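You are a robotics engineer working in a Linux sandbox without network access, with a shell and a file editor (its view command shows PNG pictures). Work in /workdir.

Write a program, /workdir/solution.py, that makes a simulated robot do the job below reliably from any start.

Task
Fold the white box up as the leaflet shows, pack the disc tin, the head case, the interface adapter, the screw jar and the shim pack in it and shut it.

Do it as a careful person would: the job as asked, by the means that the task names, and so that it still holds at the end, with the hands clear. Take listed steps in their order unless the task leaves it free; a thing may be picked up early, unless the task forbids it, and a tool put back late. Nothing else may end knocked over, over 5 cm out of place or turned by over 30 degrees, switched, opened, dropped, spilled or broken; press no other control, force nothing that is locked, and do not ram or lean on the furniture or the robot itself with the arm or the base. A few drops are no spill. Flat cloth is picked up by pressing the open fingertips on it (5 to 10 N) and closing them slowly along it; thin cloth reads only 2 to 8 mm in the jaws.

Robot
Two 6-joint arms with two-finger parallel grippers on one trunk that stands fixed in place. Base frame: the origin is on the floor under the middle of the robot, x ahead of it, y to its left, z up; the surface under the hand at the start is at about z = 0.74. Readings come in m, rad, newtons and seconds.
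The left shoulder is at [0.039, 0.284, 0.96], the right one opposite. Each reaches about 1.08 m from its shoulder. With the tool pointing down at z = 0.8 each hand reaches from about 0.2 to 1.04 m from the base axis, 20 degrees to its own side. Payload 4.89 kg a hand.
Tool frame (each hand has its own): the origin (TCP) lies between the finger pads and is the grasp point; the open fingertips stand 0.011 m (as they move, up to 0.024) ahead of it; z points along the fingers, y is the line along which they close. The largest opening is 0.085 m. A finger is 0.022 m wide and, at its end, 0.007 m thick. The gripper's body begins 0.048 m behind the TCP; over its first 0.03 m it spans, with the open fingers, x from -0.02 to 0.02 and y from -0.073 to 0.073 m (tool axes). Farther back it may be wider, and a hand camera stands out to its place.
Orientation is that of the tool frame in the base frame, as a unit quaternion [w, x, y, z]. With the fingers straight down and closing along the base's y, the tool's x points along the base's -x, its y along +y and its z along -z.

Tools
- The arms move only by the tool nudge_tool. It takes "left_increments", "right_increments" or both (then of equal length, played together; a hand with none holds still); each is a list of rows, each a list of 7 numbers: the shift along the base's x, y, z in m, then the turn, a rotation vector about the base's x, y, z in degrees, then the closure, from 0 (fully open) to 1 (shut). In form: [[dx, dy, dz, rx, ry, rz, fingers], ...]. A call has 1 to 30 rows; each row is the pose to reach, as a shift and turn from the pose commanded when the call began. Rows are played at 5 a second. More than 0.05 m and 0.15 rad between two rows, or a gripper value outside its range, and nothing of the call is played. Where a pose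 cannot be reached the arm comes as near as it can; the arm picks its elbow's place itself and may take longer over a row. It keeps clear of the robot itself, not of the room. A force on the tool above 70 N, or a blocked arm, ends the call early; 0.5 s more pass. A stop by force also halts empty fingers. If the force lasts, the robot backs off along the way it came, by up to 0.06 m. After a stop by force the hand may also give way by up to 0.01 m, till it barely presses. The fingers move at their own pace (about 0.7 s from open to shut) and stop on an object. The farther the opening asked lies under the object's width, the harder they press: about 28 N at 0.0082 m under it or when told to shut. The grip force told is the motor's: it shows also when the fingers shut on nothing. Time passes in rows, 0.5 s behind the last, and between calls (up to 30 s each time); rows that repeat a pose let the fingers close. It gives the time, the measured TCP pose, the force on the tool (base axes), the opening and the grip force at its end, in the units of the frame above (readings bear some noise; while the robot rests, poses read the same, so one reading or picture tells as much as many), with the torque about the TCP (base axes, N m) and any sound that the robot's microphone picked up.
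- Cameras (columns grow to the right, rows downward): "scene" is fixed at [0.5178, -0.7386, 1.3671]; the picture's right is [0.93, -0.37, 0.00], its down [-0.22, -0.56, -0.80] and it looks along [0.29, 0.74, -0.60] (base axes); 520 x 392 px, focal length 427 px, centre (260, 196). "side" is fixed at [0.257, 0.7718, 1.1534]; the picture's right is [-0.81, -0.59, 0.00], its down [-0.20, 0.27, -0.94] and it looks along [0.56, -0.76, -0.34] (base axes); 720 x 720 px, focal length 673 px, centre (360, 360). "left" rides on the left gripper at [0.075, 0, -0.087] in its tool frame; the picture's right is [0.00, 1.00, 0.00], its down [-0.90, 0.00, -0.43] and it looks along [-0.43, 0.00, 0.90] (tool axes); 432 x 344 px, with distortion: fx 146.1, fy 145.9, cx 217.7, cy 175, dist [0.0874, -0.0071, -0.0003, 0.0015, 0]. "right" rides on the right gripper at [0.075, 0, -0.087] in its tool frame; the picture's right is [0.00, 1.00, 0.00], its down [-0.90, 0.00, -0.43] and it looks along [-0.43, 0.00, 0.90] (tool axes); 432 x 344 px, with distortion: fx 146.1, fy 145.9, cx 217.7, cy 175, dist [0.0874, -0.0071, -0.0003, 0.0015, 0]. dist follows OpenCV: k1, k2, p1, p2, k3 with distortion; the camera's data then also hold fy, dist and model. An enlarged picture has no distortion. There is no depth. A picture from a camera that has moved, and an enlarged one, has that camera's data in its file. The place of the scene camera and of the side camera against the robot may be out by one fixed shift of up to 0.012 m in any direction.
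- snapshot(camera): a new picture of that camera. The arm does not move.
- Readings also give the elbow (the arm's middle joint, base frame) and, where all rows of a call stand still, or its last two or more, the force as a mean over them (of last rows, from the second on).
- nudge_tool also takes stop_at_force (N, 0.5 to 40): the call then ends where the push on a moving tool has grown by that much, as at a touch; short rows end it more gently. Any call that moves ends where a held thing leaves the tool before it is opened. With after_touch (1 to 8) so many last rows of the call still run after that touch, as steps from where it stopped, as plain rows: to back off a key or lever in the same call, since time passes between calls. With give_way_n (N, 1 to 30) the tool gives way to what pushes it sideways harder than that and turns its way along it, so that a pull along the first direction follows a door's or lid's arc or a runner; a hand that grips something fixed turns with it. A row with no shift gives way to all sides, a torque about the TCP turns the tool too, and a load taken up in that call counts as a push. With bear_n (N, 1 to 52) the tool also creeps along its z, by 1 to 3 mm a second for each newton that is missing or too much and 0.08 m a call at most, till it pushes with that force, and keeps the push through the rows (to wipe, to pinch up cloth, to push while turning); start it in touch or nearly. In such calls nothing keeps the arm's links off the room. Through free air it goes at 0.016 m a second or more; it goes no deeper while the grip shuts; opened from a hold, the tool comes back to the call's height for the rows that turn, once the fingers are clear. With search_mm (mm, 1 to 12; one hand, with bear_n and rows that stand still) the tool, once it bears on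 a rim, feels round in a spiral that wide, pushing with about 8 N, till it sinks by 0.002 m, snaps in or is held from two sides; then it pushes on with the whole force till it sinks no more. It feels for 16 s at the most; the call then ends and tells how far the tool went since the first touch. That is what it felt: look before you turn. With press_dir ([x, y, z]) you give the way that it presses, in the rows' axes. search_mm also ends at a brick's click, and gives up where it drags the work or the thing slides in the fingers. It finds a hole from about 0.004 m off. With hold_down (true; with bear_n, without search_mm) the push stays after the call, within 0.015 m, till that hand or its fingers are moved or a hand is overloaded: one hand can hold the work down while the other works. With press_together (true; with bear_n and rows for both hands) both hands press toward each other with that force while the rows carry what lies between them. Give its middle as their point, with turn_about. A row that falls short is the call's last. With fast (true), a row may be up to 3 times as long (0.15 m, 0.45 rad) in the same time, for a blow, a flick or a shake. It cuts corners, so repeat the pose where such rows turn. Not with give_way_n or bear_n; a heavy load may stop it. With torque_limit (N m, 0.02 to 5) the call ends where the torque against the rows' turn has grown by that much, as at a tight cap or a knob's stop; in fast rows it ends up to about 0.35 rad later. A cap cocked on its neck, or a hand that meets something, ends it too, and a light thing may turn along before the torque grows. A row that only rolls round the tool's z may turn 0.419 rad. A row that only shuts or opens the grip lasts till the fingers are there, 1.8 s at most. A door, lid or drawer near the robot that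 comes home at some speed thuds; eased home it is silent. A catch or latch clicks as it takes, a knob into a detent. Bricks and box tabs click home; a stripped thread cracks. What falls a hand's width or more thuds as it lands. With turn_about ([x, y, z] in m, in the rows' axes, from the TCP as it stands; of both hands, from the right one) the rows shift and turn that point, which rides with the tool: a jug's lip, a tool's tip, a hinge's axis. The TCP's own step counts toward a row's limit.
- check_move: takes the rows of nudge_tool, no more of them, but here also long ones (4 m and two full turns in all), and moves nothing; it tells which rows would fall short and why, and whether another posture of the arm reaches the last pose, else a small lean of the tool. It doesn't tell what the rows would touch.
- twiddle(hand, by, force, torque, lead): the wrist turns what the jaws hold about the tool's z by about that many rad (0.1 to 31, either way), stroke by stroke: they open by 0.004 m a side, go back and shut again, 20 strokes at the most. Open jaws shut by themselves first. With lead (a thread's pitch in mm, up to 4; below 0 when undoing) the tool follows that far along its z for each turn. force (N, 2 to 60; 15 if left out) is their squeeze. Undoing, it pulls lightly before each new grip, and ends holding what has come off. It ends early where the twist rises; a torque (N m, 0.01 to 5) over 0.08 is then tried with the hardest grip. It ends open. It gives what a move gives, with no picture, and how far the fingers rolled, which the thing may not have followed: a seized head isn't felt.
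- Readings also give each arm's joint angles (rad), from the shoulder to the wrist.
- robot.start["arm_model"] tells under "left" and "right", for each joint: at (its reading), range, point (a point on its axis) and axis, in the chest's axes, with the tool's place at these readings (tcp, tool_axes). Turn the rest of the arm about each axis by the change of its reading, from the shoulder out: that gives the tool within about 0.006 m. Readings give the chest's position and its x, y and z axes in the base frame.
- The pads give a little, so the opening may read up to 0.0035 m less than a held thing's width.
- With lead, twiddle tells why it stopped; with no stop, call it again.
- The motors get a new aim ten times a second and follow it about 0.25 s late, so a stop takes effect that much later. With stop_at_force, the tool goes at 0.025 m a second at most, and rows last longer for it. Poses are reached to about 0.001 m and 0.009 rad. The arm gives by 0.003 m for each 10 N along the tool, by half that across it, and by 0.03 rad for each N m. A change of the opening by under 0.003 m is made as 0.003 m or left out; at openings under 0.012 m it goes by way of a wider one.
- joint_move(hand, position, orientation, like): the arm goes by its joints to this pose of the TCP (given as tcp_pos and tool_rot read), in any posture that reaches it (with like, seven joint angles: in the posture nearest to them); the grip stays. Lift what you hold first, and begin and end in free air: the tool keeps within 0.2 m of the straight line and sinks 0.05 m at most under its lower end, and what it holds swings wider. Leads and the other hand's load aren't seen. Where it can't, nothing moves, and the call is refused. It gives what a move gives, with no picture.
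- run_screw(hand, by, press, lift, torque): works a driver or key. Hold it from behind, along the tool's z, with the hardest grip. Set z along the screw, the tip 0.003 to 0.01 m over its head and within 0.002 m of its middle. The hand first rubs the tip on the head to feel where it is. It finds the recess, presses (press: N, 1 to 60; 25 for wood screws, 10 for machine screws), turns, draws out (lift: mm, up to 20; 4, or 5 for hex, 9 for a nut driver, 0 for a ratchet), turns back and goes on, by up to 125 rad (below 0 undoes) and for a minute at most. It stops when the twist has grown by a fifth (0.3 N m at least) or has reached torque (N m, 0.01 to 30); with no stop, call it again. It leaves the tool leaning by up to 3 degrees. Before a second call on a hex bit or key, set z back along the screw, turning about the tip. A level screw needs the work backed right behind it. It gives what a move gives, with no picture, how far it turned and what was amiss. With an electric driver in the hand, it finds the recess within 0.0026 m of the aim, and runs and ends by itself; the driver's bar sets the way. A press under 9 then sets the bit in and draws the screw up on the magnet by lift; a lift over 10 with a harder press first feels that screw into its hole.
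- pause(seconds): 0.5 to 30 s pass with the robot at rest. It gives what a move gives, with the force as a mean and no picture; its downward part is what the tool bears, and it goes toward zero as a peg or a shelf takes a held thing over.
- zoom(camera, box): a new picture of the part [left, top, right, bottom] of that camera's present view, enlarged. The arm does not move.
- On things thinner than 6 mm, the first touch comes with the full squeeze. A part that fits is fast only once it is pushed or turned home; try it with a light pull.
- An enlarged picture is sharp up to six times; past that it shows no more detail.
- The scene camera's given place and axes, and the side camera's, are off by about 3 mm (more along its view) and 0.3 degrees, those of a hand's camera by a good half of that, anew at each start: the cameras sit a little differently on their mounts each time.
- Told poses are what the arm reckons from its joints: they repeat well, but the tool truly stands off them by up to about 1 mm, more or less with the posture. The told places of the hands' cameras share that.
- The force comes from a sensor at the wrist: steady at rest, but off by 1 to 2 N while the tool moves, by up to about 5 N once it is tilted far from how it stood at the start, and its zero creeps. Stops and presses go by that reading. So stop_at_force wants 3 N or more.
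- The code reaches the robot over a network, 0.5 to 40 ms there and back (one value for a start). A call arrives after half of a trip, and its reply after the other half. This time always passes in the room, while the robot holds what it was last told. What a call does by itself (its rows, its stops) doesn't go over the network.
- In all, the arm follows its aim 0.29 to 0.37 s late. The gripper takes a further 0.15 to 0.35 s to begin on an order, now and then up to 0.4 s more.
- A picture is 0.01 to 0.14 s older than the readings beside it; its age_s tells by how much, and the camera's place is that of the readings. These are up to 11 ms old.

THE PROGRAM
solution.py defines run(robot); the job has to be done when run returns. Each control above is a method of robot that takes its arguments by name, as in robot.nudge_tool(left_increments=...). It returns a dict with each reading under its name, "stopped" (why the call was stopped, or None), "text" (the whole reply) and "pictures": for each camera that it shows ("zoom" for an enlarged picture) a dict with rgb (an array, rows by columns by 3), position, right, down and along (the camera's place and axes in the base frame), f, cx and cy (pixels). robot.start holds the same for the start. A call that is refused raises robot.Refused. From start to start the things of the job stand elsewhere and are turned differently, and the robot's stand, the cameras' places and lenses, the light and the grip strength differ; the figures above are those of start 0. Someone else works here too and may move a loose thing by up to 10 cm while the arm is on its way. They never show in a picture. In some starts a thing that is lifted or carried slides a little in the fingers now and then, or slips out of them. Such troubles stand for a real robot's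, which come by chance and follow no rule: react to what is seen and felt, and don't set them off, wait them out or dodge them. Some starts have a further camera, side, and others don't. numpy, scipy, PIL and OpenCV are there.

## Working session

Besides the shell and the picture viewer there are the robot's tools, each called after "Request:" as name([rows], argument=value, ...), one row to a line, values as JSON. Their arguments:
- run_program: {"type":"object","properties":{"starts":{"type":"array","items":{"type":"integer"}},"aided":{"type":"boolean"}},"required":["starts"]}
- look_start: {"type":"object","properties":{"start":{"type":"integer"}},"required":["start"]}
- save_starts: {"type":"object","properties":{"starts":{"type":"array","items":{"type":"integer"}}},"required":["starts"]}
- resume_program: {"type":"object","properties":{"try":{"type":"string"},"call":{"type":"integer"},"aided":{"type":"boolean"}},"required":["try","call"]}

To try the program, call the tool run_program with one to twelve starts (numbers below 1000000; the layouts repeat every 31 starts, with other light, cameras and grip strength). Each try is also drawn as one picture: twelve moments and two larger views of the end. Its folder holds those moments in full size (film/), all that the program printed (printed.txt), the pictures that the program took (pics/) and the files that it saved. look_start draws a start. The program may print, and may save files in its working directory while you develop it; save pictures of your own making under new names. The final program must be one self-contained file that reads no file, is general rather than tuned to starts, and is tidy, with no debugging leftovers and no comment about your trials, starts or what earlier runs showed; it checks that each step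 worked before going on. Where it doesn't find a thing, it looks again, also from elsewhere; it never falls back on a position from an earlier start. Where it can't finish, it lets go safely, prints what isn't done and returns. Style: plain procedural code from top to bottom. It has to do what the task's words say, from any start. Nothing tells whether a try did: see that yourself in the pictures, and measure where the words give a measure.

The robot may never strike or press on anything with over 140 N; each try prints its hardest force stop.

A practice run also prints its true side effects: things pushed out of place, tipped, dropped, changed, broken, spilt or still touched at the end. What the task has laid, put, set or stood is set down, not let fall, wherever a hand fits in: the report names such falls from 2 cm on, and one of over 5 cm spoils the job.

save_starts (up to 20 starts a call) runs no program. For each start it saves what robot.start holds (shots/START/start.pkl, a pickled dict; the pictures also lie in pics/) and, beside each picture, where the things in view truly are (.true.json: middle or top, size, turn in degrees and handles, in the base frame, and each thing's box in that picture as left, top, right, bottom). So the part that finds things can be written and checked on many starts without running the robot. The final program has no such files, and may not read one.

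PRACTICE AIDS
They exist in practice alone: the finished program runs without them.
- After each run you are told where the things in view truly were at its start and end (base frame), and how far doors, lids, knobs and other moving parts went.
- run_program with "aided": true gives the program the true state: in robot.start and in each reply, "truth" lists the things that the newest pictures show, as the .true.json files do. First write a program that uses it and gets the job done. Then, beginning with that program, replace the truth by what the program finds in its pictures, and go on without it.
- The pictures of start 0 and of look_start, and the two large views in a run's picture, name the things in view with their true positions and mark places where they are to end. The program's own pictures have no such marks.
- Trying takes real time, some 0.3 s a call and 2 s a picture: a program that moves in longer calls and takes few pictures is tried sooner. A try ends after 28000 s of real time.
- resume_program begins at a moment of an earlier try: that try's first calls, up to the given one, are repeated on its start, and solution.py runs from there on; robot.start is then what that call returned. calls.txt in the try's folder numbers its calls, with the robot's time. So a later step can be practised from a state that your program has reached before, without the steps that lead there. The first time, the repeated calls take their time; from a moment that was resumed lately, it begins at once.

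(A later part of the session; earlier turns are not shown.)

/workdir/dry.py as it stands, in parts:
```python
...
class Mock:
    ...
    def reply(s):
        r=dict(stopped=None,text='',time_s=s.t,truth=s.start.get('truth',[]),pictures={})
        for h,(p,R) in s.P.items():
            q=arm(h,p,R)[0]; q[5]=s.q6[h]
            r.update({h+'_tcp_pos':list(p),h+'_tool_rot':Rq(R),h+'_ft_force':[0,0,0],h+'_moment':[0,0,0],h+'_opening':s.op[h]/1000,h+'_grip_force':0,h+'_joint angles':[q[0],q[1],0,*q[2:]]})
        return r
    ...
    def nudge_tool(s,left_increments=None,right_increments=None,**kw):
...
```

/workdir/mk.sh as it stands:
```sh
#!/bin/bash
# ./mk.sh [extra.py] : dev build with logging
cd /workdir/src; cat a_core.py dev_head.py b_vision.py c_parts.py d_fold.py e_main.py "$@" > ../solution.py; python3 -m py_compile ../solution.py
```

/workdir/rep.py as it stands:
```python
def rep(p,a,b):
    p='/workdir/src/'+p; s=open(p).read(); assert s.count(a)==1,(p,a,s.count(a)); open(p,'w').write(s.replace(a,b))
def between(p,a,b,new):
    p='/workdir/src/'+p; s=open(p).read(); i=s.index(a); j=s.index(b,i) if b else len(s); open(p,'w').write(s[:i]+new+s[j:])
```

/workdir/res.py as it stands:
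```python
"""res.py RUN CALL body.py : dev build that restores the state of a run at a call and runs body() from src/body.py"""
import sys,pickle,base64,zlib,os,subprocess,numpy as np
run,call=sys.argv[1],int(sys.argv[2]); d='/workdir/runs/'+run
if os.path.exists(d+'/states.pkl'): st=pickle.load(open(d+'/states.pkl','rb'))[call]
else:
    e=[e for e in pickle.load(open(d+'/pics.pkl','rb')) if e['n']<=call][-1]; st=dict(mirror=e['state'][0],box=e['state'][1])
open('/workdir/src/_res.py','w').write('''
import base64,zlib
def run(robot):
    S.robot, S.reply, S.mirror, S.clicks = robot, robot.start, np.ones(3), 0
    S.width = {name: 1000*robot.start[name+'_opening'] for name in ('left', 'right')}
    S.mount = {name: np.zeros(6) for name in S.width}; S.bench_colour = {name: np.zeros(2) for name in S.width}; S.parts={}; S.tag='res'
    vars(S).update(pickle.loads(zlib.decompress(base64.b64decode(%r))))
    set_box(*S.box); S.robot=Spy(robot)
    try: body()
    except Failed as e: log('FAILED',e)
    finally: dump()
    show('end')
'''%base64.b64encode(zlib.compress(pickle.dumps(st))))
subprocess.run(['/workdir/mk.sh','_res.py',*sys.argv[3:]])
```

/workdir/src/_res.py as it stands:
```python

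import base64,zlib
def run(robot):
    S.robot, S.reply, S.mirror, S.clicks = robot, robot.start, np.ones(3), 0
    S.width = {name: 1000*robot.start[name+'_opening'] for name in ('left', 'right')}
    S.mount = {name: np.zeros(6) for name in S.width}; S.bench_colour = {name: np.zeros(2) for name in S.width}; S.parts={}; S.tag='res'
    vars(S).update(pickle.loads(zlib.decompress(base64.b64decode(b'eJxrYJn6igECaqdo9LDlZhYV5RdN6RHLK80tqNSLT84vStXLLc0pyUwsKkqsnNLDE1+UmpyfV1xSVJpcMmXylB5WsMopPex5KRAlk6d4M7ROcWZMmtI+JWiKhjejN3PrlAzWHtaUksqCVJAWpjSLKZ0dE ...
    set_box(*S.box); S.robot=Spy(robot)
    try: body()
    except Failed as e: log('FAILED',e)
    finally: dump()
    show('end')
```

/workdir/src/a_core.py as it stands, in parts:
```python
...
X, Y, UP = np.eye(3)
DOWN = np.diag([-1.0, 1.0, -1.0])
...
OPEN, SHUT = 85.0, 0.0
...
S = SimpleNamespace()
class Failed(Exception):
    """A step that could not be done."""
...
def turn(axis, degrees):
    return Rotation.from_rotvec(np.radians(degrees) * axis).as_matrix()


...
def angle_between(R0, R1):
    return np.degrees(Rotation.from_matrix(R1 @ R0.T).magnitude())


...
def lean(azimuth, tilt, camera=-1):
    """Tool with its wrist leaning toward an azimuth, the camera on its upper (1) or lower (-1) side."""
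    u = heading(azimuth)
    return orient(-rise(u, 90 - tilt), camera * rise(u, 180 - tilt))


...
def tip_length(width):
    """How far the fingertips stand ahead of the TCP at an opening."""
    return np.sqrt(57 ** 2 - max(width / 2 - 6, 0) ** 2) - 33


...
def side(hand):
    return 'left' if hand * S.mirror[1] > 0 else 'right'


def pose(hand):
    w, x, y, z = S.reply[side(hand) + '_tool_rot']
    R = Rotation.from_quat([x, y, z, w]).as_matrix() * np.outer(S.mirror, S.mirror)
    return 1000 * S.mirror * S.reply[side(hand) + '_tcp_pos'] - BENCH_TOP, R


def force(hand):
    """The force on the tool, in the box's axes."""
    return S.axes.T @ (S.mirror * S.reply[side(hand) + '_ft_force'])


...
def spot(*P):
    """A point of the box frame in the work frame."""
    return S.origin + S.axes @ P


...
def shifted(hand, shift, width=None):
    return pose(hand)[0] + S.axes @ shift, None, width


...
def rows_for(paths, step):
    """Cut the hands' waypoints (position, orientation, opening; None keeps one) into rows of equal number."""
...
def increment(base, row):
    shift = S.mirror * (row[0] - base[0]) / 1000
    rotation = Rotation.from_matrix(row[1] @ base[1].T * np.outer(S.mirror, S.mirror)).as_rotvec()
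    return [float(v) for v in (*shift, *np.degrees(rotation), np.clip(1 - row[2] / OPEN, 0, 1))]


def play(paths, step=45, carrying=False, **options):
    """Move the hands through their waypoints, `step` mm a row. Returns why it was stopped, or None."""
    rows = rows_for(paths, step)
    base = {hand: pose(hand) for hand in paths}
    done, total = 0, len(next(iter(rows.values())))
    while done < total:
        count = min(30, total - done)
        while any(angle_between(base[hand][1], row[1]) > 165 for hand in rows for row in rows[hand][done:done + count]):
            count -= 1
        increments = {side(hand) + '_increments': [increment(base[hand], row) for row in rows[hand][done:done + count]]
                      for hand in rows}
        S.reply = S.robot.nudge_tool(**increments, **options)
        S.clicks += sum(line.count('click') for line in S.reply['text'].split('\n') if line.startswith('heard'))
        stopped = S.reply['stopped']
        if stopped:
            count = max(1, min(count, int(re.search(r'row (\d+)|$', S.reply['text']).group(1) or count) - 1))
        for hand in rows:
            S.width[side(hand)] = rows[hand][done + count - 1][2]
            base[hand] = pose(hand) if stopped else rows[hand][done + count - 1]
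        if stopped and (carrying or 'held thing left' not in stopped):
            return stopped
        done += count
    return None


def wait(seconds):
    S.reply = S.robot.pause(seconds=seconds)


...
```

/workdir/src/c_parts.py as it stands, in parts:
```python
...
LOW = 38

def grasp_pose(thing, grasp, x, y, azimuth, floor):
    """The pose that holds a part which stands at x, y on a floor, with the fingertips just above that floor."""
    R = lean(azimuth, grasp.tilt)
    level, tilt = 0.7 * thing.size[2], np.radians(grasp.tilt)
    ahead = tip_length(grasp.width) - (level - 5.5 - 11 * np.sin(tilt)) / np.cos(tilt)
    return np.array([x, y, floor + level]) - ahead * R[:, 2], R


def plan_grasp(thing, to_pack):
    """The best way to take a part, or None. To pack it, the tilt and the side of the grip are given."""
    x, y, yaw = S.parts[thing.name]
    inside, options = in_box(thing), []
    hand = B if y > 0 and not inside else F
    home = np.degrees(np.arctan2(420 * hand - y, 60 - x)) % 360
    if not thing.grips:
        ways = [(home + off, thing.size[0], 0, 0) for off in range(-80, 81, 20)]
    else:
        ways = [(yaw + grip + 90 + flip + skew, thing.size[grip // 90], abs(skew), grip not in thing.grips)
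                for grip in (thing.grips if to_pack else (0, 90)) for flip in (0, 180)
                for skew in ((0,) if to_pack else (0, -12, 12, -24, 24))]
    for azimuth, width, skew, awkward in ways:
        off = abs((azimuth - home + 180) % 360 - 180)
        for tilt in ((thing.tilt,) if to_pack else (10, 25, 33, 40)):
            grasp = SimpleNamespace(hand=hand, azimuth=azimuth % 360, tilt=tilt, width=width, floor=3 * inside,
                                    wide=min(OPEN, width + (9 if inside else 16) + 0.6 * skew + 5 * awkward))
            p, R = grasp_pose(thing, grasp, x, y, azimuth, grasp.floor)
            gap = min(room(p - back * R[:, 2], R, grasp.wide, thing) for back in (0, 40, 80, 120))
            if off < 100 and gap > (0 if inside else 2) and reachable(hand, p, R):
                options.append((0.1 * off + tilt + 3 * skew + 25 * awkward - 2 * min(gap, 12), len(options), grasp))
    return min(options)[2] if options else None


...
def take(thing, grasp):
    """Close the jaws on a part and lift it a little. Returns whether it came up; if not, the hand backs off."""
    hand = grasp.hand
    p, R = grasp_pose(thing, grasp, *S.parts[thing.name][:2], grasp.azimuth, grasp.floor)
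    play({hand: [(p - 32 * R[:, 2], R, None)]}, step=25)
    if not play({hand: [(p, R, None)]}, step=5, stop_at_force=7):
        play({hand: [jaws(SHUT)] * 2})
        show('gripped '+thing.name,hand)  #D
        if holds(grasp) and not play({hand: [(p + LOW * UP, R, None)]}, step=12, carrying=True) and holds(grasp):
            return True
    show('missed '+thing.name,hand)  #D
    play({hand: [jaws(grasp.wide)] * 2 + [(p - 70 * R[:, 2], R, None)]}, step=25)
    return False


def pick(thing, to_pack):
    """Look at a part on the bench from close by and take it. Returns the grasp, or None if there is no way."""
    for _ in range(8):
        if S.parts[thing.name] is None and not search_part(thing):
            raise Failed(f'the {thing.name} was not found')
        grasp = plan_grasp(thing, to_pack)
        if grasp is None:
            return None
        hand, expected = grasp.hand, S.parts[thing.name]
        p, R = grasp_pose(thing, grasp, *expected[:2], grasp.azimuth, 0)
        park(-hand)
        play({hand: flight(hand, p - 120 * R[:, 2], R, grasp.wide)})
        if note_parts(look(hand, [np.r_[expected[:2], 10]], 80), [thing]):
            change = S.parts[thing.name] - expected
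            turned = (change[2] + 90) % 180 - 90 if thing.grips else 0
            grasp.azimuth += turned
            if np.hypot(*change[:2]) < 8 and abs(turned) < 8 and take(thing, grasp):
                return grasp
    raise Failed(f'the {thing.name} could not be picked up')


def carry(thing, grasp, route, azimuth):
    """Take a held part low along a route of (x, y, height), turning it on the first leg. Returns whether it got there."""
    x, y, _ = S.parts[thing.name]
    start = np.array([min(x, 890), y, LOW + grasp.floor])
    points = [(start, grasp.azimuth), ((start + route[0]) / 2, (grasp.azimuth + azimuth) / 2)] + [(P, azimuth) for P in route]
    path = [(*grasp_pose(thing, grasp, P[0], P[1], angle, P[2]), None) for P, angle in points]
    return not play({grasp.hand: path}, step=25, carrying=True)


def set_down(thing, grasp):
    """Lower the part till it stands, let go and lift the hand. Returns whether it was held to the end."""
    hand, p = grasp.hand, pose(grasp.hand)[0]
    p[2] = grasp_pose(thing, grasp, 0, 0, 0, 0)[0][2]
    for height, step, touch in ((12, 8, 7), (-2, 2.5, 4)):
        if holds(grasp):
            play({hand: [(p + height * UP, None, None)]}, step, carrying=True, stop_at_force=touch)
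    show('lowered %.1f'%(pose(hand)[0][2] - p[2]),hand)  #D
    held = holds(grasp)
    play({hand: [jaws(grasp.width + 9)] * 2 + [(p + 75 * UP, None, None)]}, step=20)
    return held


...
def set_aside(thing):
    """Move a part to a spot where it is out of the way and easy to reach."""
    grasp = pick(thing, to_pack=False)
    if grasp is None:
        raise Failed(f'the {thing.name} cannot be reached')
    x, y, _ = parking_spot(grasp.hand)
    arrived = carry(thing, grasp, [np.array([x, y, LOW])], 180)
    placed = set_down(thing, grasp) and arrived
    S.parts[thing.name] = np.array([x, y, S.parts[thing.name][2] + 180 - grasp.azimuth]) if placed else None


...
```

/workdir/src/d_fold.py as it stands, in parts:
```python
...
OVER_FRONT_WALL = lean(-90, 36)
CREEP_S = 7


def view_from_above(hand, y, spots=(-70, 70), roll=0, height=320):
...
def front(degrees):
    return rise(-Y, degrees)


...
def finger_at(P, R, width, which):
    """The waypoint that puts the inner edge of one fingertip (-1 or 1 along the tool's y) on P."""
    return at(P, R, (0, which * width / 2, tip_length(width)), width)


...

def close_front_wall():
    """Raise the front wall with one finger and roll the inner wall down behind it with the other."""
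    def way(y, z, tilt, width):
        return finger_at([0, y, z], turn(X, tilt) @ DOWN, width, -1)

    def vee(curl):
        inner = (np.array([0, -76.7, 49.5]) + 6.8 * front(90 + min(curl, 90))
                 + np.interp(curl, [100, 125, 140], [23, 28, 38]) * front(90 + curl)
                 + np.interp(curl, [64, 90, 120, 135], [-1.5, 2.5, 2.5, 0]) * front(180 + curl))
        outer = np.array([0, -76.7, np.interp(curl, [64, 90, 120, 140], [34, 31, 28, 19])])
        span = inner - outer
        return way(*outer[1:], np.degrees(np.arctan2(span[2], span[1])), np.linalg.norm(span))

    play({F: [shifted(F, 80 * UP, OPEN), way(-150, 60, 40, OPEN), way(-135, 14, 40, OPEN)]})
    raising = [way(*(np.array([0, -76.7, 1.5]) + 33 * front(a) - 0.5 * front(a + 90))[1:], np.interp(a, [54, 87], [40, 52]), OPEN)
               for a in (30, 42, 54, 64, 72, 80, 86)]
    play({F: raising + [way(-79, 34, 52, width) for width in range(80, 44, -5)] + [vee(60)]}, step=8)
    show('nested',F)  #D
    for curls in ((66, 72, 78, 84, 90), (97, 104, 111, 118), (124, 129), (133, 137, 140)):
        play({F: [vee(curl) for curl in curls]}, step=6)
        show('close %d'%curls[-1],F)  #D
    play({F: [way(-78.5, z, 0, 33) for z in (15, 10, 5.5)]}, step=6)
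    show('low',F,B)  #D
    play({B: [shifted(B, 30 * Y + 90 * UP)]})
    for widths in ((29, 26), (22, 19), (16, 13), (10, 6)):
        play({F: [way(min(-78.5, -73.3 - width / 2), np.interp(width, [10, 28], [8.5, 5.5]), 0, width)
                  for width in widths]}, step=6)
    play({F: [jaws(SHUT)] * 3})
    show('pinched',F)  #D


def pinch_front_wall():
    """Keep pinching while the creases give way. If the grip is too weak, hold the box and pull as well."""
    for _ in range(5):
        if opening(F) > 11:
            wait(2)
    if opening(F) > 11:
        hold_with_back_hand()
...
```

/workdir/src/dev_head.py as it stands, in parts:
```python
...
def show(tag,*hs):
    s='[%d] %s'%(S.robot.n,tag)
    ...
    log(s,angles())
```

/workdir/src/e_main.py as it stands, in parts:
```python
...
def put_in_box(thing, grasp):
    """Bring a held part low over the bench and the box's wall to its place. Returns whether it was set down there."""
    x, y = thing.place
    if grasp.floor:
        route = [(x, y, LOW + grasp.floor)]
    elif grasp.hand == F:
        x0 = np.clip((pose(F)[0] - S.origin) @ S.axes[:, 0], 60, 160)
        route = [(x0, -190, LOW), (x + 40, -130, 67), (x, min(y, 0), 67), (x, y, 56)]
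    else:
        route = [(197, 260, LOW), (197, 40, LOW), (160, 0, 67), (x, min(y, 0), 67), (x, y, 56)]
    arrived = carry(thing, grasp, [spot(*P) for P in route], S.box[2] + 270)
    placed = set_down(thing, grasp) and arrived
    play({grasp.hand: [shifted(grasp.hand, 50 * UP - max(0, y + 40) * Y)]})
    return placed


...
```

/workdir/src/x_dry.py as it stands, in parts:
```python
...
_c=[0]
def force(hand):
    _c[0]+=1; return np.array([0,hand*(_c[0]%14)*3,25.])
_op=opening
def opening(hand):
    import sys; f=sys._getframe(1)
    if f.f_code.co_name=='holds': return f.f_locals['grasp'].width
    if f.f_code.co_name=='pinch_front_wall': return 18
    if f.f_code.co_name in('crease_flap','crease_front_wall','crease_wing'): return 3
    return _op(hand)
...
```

```bash
cd /workdir && cat > /tmp/e.py <<'EOF'
from rep import *
between('a_core.py','def play(','def wait(','''def play(paths, step=45, carrying=False, **options):
    """Move the hands through their waypoints, `step` mm a row. Returns why it was stopped, or None."""
    rows = rows_for(paths, step)
    base = {hand: pose(hand) for hand in paths}
    while any(rows.values()):
        count = min(30, *map(len, rows.values()))
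        while any(angle_between(base[hand][1], row[1]) > 165 for hand in rows for row in rows[hand][:count]):
            count -= 1
        increments = {side(hand) + '_increments': [increment(base[hand], row) for row in rows[hand][:count]] for hand in rows}
        S.reply = S.robot.nudge_tool(**increments, **options)
        stopped, text = S.reply['stopped'], S.reply['text']
        S.clicks += sum(line.count('click') for line in text.split('\\n') if line.startswith('heard'))
        last_row = re.search(r'(?:stopped in|as far as the arm can:) row (\\d+)', text)
        if last_row:
            count = np.clip(int(last_row.group(1)) - bool(stopped), 1, count)
        for hand in rows:
            base[hand], S.width[side(hand)] = rows[hand][count - 1], rows[hand][count - 1][2]
            del rows[hand][:count]
        if stopped and (carrying or 'held thing left' not in stopped):
            return stopped
        if stopped or last_row:
            rows, base = rows_for(rows, step + 1), {hand: pose(hand) for hand in paths}
    return None


''')
between('c_parts.py','def grasp_pose(','def plan_grasp(','''def grasp_pose(thing, grasp, x, y, floor, azimuth=None, tilt=None):
    """The pose that holds a part which stands at x, y on a floor, with the fingertips just above that floor."""
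    R = lean(grasp.azimuth if azimuth is None else azimuth, grasp.tilt if tilt is None else tilt)
    level, slope = 0.7 * thing.size[2], np.radians(grasp.tilt)
    ahead = tip_length(grasp.width) - (level - 5.5 - 11 * np.sin(slope)) / np.cos(slope)
    return np.array([x, y, floor + level]) - ahead * R[:, 2], R


''')
rep('c_parts.py','grasp_pose(thing, grasp, x, y, azimuth, grasp.floor)','grasp_pose(thing, grasp, x, y, grasp.floor)')
rep('c_parts.py','(10, 25, 33, 40)','(0, 10, 25, 33, 40)')
rep('c_parts.py','0.1 * off + tilt + 3','0.1 * off + abs(tilt - 10) + 3')
rep('c_parts.py','hand = B if y > 0 and not inside else F','hand = B if y > (S.box[1] + 20 if S.folded else 0) and not inside else F')
rep('c_parts.py','*S.parts[thing.name][:2], grasp.azimuth, grasp.floor)','*S.parts[thing.name][:2], grasp.floor)')
rep('c_parts.py','*expected[:2], grasp.azimuth, 0)','*expected[:2], 0)')
between('c_parts.py','def carry(thing','def set_down(','''def carry(thing, grasp, route, azimuth):
    """Take a held part low along a route of (x, y, height, tilt), turning it on the first leg.

    Returns whether it got there.
    """
    x, y, _ = S.parts[thing.name]
    start = np.array([min(x, 890), y, LOW + grasp.floor, grasp.tilt])
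    points = [(start, grasp.azimuth), ((start + route[0]) / 2, (grasp.azimuth + azimuth) / 2)] + [(P, azimuth) for P in route]
    path = [(*grasp_pose(thing, grasp, *P[:3], angle, P[3]), None) for P, angle in points]
    return not play({grasp.hand: path}, step=25, carrying=True)


''')
rep('c_parts.py','grasp_pose(thing, grasp, 0, 0, 0, 0)','grasp_pose(thing, grasp, 0, 0, 0)')
rep('c_parts.py','[np.array([x, y, LOW])], 180)','[(x, y, LOW, grasp.tilt)], 180)')
between('e_main.py','    x, y = thing.place\n','    placed = set_down','''    (x, y), tilt = thing.place, grasp.tilt
    inward = [(x, min(y, 0), 67, tilt), (x, y, 56, tilt)]
    if grasp.floor:
        route = [(x, y, LOW + grasp.floor, tilt)]
    elif grasp.hand == F:
        x0 = np.clip((pose(F)[0] - S.origin) @ S.axes[:, 0], 60, 180)
        route = [(x0, -190, LOW, tilt), (x + 40, -130, 67, tilt)] + inward
    else:
        route = [(197, 260, LOW, tilt), (197, 40, LOW, 10), (160, 0, 70, 12), (90, 0, 70, min(tilt, 20))] + inward
    arrived = carry(thing, grasp, [(*spot(*P[:3]), P[3]) for P in route], S.box[2] + 270)
''')
rep('e_main.py','*S.parts[thing.name][:2], grasp.azimuth, grasp.floor)','*S.parts[thing.name][:2], grasp.floor)')
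between('d_fold.py','def close_front_wall','    play({F: [way(-78.5, z, 0, 33)','''def close_front_wall():
    """Raise the front wall with one finger and roll the inner wall down behind it with the other.

    A front wall that is pushed past upright wedges between the side walls, so it is kept a little short of that.
    """
    def way(y, z, tilt, width):
        return finger_at([0, y, z], turn(X, tilt) @ DOWN, width, -1)

    def vee(curl, short):
        inner = (np.array([0, -76.7, 49.5]) + 6.8 * front(90 + min(curl, 90))
                 + np.interp(curl, [100, 125, 140], [23, 28, 38]) * front(90 + curl)
                 + np.interp(curl, [64, 90, 120, 135], [-1.5, 2.5, 2.5, 0]) * front(180 + curl))
        outer = np.array([0, -76.7 - np.interp(curl, [118, 135], [short, 0]), np.interp(curl, [64, 90, 120, 140], [34, 31, 28, 19])])
        span = inner - outer
        return way(*outer[1:], np.degrees(np.arctan2(span[2], span[1])), np.linalg.norm(span))

    play({F: [shifted(F, 80 * UP, OPEN), way(-150, 60, 40, OPEN), way(-135, 14, 40, OPEN)]})
    raising = [way(*(np.array([0, -76.7, 1.5]) + 33 * front(a) - 0.5 * front(a + 90))[1:], np.interp(a, [54, 87], [40, 52]), OPEN)
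               for a in (30, 42, 54, 64, 72, 80, 84)]
    play({F: raising + [way(-80.5, 34, 52, width) for width in range(80, 54, -5)]}, step=8)
    for short in SHORTS:
        play({F: [way(-79 - short, 34, 52, width) for width in (50, 45)] + [vee(60, short)]}, step=8)
        show('nested',F)  #D
        curl = 60
        while curl < 118 and force(F)[2] < 16:
            play({F: [vee(curl + more, short) for more in (7, 14, 20)]}, step=6)
            curl += 20
            show('close %d'%curl,F)  #D
        if force(F)[2] < 16:
            break
        play({F: [vee(angle, short + 2) for angle in range(curl - 10, 59, -10)]}, step=8)
    else:
        raise Failed('the inner wall jammed')
    for curls in ((124, 129), (133, 137, 140)):
        play({F: [vee(curl, short) for curl in curls]}, step=6)
        show('close %d'%curls[-1],F)  #D
''')
rep('d_fold.py','CREEP_S = 7\n','CREEP_S = 7\nSHORTS = (1.5, 3, 4.5, 6)\n')
EOF
python3 /tmp/e.py && cat > src/x1.py <<'EOF'
def body():
    global SHORTS
    SHORTS=(0,2,4)
    S.hide=('back','ear')
    close_front_wall(); pinch_front_wall()
EOF
./mk.sh x_dry.py; sed -n 95,130p dry.py; python3 dry.py 0 30 2>&1 | tail -60
```

```text
def load():
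    os.makedirs('/tmp/dry',exist_ok=True); os.chdir('/tmp/dry')
    sp=importlib.util.spec_from_file_location('sol','/workdir/solution.py'); m=importlib.util.module_from_spec(sp); sp.loader.exec_module(m); return m
if __name__=='__main__':
    L=pickle.load(open('/workdir/layouts.pkl','rb')); m=load()
    for n in sys.argv[1:]:
        st=pickle.load(open(f'/workdir/shots/{n}/start.pkl','rb')); st['truth']=list(L[int(n)].values()); getattr(m,'W',{}).clear()
        r=Mock(st); print('layout',n); m.run(r); print('calls',r.n,'time %.0f'%r.t)
layout 0
  aside screw jar [638. 291. -75.]
call 53 fold_far_side:1005<fold_sides rows 16 {'r reach': 7}
call 77 fold_ear:1059<fold_ears rows 21 {'hands': 6}
call 79 fold_ear:1062<fold_ears rows 9 {'hands': 9}
call 99 crease_front_wall:1103<fold_box rows 19 {'l joint4': 2}
Stopped: the inner wall jammed. Not done: fold the box, pack the screw jar, pack the shim pack, pack the interface adapter, pack the disc tin, pack the head case, shut the box.
calls 113 time 243
layout 30
  aside shim pack [ 875.  229. -179.]
call 53 fold_far_side:1005<fold_sides rows 16 {'r reach': 7}
call 77 fold_ear:1059<fold_ears rows 21 {'hands': 6}
call 79 fold_ear:1062<fold_ears rows 9 {'hands': 9}
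call 99 crease_front_wall:1103<fold_box rows 19 {'l joint4': 2}
Stopped: the inner wall jammed. Not done: fold the box, pack the screw jar, pack the shim pack, pack the interface adapter, pack the disc tin, pack the head case, shut the box.
calls 113 time 243
```

```bash
cd /workdir && python3 - <<'EOF'
from rep import *
rep('x_dry.py',"    _c[0]+=1; return","    import sys\n    if sys._getframe(1).f_code.co_name=='close_front_wall': return np.zeros(3)\n    _c[0]+=1; return")
EOF
./mk.sh x_dry.py; (seq 0 30 | xargs -P 6 -n 1 sh -c 'python3 dry.py $0 > /tmp/dry_$0.txt 2>&1'); for i in $(seq 0 30); do grep -vE "fold_far_side|fold_ear|crease_front_wall" /tmp/dry_$i.txt | tr '\n' ';' | sed 's/  */ /g' | cut -c1-420; echo; done
```

```text
layout 0; aside screw jar [638. 291. -75.];calls 351 time 693;

layout 1; aside shim pack [ 614. -242. 46.]; aside head case [949. 269. 97.];calls 345 time 692;

layout 2; aside screw jar [ 638. -214. 103.]; aside interface adapter [ 727. -248. -129.];calls 343 time 692;

layout 3; aside shim pack [ 735. -331. 148.]; aside disc tin [686. 206. 25.]; aside head case [726. 353. 10.];calls 365 time 718;

layout 4; aside screw jar [ 626. -118. -96.]; aside head case [619. 41. 84.]; aside interface adapter [1079. -212. 35.];calls 355 time 710;

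layout 5; aside disc tin [856. 188. 14.];calls 349 time 688;

layout 6; aside screw jar [ 624. -151. -84.]; aside head case [727. 336. 173.];call 259 pick:747<pack rows 16 {'r reach': 5};calls 345 time 696;

layout 7; aside disc tin [665. 295. -49.]; aside interface adapter [1087. -282. 140.];calls 359 time 705;

layout 8; aside screw jar [1004. -186. -167.]; aside disc tin [687. 351. 140.];calls 344 time 691;

layout 9; aside disc tin [738. 206. -88.]; aside head case [1009. 105. 102.];calls 343 time 691;

layout 10; aside shim pack [ 664. -222. -147.]; aside interface adapter [611. 33. -19.]; aside disc tin [635. 149. -11.]; aside head case [640. 286. 156.];calls 385 time 747;

layout 11; aside disc tin [828. 233. -26.]; aside head case [946. 68. -62.];calls 344 time 692;

layout 12; aside disc tin [697. 185. 119.]; aside head case [945. 287. 38.];calls 345 time 694;

layout 13; aside screw jar [ 740. -213. -174.]; aside head case [ 676. 203. -146.];calls 346 time 693;

layout 14; aside screw jar [ 636. -204. 128.]; aside shim pack [ 629. -119. 124.]; aside head case [1079. 225. 159.];calls 365 time 725;

layout 15; aside interface adapter [638. 59. -77.]; aside disc tin [725. 357. 4.];calls 346 time 697;

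layout 16; aside shim pack [ 731. -227. 157.];calls 350 time 694;

layout 17; aside shim pack [ 629. -127. -15.]; aside disc tin [755. 233. 85.]; aside head case [930. 236. 94.]; aside interface adapter [ 997. -214. 86.];calls 375 time 734;

layout 18; aside disc tin [692. 337. 54.]; aside head case [629. 65. 32.]; aside shim pack [1062. -312. 128.];calls 354 time 707;

layout 19; aside interface adapter [982. -92. 157.]; aside disc tin [720. 355. -46.]; aside head case [728. 254. -94.];calls 365 time 715;

layout 20; aside shim pack [ 931. -70. -177.]; aside interface adapter [ 694. -160. -63.];calls 343 time 690;

layout 21; aside screw jar [ 971. -251. 139.]; aside disc tin [817. 282. 72.]; aside head case [691. 325. 49.];calls 365 time 716;

layout 22; aside screw jar [ 634. -255. -111.]; aside disc tin [711. 343. 29.]; aside head case [926. 204. 161.];call 29 pick:747<set_aside rows 15 {'l reach': 0};calls 366 time 718;

layout 23; aside shim pack [ 643. -237. 30.]; aside disc tin [756. 311. 27.]; aside head case [ 840. 305. -173.];calls 365 time 716;

layout 24; aside shim pack [1024. -173. 96.]; aside head case [ 782. 332. -139.];calls 345 time 694;

layout 25; aside screw jar [ 874. -284. -5.]; aside interface adapter [ 648. -156. -59.]; aside disc tin [ 662. 329. -172.];calls 365 time 717;

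layout 26; aside screw jar [1024. -166. -92.]; aside disc tin [ 958. 242. -180.]; aside head case [ 734. 215. -101.];calls 365 time 722;

layout 27; aside screw jar [ 651. 60. -161.]; aside shim pack [ 650. 185. -111.]; aside interface adapter [734. 263. 49.]; aside head case [1059. -333. 12.];calls 377 time 743;

layout 28; aside interface adapter [ 791. -125. 3.]; aside disc tin [617. 139. 33.];calls 345 time 692;

layout 29; aside shim pack [ 698. -226. -84.]; aside disc tin [709. 296. -55.];calls 344 time 695;

layout 30; aside shim pack [ 875. 229. -179.];calls 352 time 694;
```

```bash
cd /workdir && python3 res.py 042_start7 182 x1.py && tail -8 solution.py
```

```text
    except Failed as e: log('FAILED',e)
    finally: dump()
    show('end')
def body():
    global SHORTS
    SHORTS=(0,2,4)
    S.hide=('back','ear')
    close_front_wall(); pinch_front_wall()
```

Request:
resume_program(try="042_start7", call=182, aided=true)

```text
start 7: the program ran to its end; ended at 313 s after 22 calls; force stops 0; side effects: none; picture: runs/043_start7/film.png
truly, at the start (base frame, m): white box middle [0.761, -0.034, 0.741], turned -18.0 degrees; disc tin middle [0.665, 0.295, 0.748], turned -49.0 degrees; white box inside top [0.761, -0.033, 0.743], turned -18.0 degrees; head case middle [0.779, 0.381, 0.749], turned -67.0 degrees; interface adapter middle [1.087, -0.282, 0.748], turned 140.0 degrees; screw jar middle [0.975, -0.293, 0.75], turned -61.0 degrees; shim pack middle [0.744, -0.317, 0.748], turned -111.0 degrees; white box left lid wing middle [0.726, 0.186, 0.741], turned to 0.0 degrees (shut 90.0, open 0.0); white box left back ear middle [0.686, 0.095, 0.741], turned to 0.0 degrees (shut 90.0, open 0.0); white box inner wall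 middle [0.713, -0.182, 0.741], turned to 0.0 degrees (shut 90.0, open 0.0); white box lid flap middle [0.848, 0.239, 0.741], turned to 0.0 degrees (shut 90.0, open 0.0); white box lid middle [0.821, 0.153, 0.741], turned to 0.0 degrees (shut 90.0, open 0.0); white box wall top middle [0.722, -0.156, 0.741], turned to -0.0 degrees (shut 90.0, open 0.0); white box left front ear middle [0.624, -0.098, 0.741], turned to -0.0 degrees (shut 90.0, open 0.0); white box front wall middle [0.73, -0.13, 0.741], turned to -0.0 degrees (shut 90.0, open 0.0); white box back wall middle [0.791, 0.062, 0.741], turned to -0.0 degrees (shut 90.0, open 0.0)
truly, at the end (base frame, m): white box middle [0.639, -0.002, 0.741], turned 1.0 degrees; disc tin middle [0.685, 0.392, 0.748], turned -38.0 degrees; white box inside top [0.639, -0.001, 0.743], turned 1.0 degrees; head case middle [0.779, 0.381, 0.749], turned -67.0 degrees; interface adapter middle [1.087, -0.282, 0.748], turned 140.0 degrees; screw jar middle [0.975, -0.293, 0.75], turned -61.0 degrees; shim pack middle [0.744, -0.317, 0.748], turned -111.0 degrees; white box right back ear middle [0.698, 0.07, 0.766], turned to 92.9 degrees (shut 90.0, open 0.0); white box back wall middle [0.637, 0.098, 0.742], turned to 0.1 degrees (shut 90.0, open 0.0); white box left back ear middle [0.578, 0.067, 0.766], turned to 95.5 degrees (shut 90.0, open 0.0); white box right side middle [0.726, -0.001, 0.766], turned to 88.8 degrees (shut 90.0, open 0.0); white box wall top middle [0.64, -0.076, 0.79], turned to 82.8 degrees (shut 90.0, open 0.0); white box left side middle [0.552, -0.004, 0.766], turned to 89.1 degrees (shut 90.0, open 0.0); white box lid middle [0.636, 0.194, 0.742], turned to -0.1 degrees (shut 90.0, open 0.0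); white box front wall middle [0.64, -0.079, 0.766], turned to 89.4 degrees (shut 90.0, open 0.0); white box inner wall middle [0.64, -0.072, 0.767], turned to 96.2 degrees (shut 90.0, open 0.0)
truly, parts that move: white box left lid wing turns from 90 (shut) to 0 (open) degrees: 0 at the start, 0 to 0.2 on the way, 0.2 at the end; white box left back ear turns from 90 (shut) to 0 (open) degrees: 0 at the start, -5.5 to 164.2 on the way, 95.5 at the end; white box inner wall turns from 90 (shut) to 0 (open) degrees: 0 at the start, -1 to 108.4 on the way, 96.2 at the end; white box lid flap turns from 90 (shut) to 0 (open) degrees: 0 at the start, 0 to 0.1 on the way, 0.1 at the end; white box lid turns from 90 (shut) to 0 (open) degrees: 0 at the start, -0.1 to 0.3 on the way, -0.1 at the end; white box wall top turns from 90 (shut) to 0 (open) degrees: -0 at the start, -0 to 126.6 on the way, 82.8 at the end; white box left front ear turns from 90 (shut) to 0 (open) degrees: -0 at the start, -5.5 to 147.8 on the way, 89.6 at the end; white box front wall turns from 90 (shut) to 0 (open) degrees: -0 at the start, -0 to 91.2 on the way, 89.4 at the end
```

```bash
cd /workdir && cat $(ls -d runs/043*)/log.txt | cut -c1-170
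```

```text
[3] nested F[  0 -82  64] F[ 0 -3  5] w41.2 g1 [638   0   1] t0 FrWa 90,InWa 5,LeSi 76?,RiSi 79,WaTo 58
[4] close 80 F[  0 -75  60] F[ 1 -3  2] w37.6 g4 [638   0   1] t0 FrWa 91,InWa 9,LeSi 76?,RiSi 86,WaTo 76
  # 5 ['stopped in row 3 (right hand): the held thing left the tool; the commanded pose is now the measured one']
[6] close 100 F[  0 -72  62] F[-4 -3 10] w32.0 g2 [638   0   1] t0 FrWa 91,InWa 10,LeSi 76?,RiSi 90,WaTo 84
[7] close 120 F[  1 -66  64] F[-6 -5 31] w33.1 g10 [638   0   1] t0 FrWa 91,InWa 18,LeSi 76?,RiSi 92,WaTo 86
[9] nested F[  0 -82  65] F[ 1 -2  1] w41.9 g1 [638   0   1] t0 FrWa 87,InWa 7,LeSi 76?,RiSi 84,WaTo 66
[10] close 80 F[  0 -75  61] F[0 1 3] w38.0 g0 [638   0   1] t0 FrWa 90,InWa 9,LeSi 76?,RiSi 86,WaTo 76
[11] close 100 F[  0 -72  58] F[ 0 -3  4] w33.7 g4 [638   0   1] t0 FrWa 89,InWa 11,LeSi 76?,RiSi 90,WaTo 95
[12] close 120 F[  0 -70  55] F[-1 -8  8] w25.9 g10 [638   0   1] t0 FrWa 89,InWa 32,LeSi 76?,RiSi 90,WaTo 98
[13] close 129 F[  0 -66  50] F[-2 -8  9] w33.1 g6 [638   0   1] t0 FrWa 90,InWa 29,LeSi 76?,RiSi 90,WaTo 98
[14] close 140 F[  1 -63  44] F[-1 -8 10] w33.1 g6 [638   0   1] t0 FrWa 90,InWa 39,LeSi 76?,RiSi 90,WaTo 99
[15] low F[  0 -62  27] F[ 0 -6  7] w32.8 g6 B[21 45 28] F[-1  0 24] w0.0 g17 [638   0   1] t0 FrWa 90,InWa 51,LeSi 76?,RiSi 90,WaTo 98
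[21] pinched F[  0 -75  32] F[ 0 -1  0] w9.2 g27 [639  -2   1] t0 FrWa 90,InWa 108,LeSi 90,RiSi 90?,WaTo 72
[21] pinch end F[  0 -75  32] F[ 0 -1  0] w9.2 g27 [639  -2   1] t0 FrWa 90,InWa 108,LeSi 90,RiSi 90?,WaTo 72
  # 22 ['heard: click, click']
[22] end [639  -2   1] t0 FrWa 89,InWa 96,LeSi 89,RiSi 89,WaTo 83
```

```bash
cd /workdir && python3 - <<'EOF'
from rep import *
rep('d_fold.py','SHORTS = (1.5, 3, 4.5, 6)\n','')
rep('d_fold.py','in SHORTS:','in (2, 3.5, 5, 6.5):')
EOF
./mk.sh; cp -r src src_044
```

```text
(no output)
```

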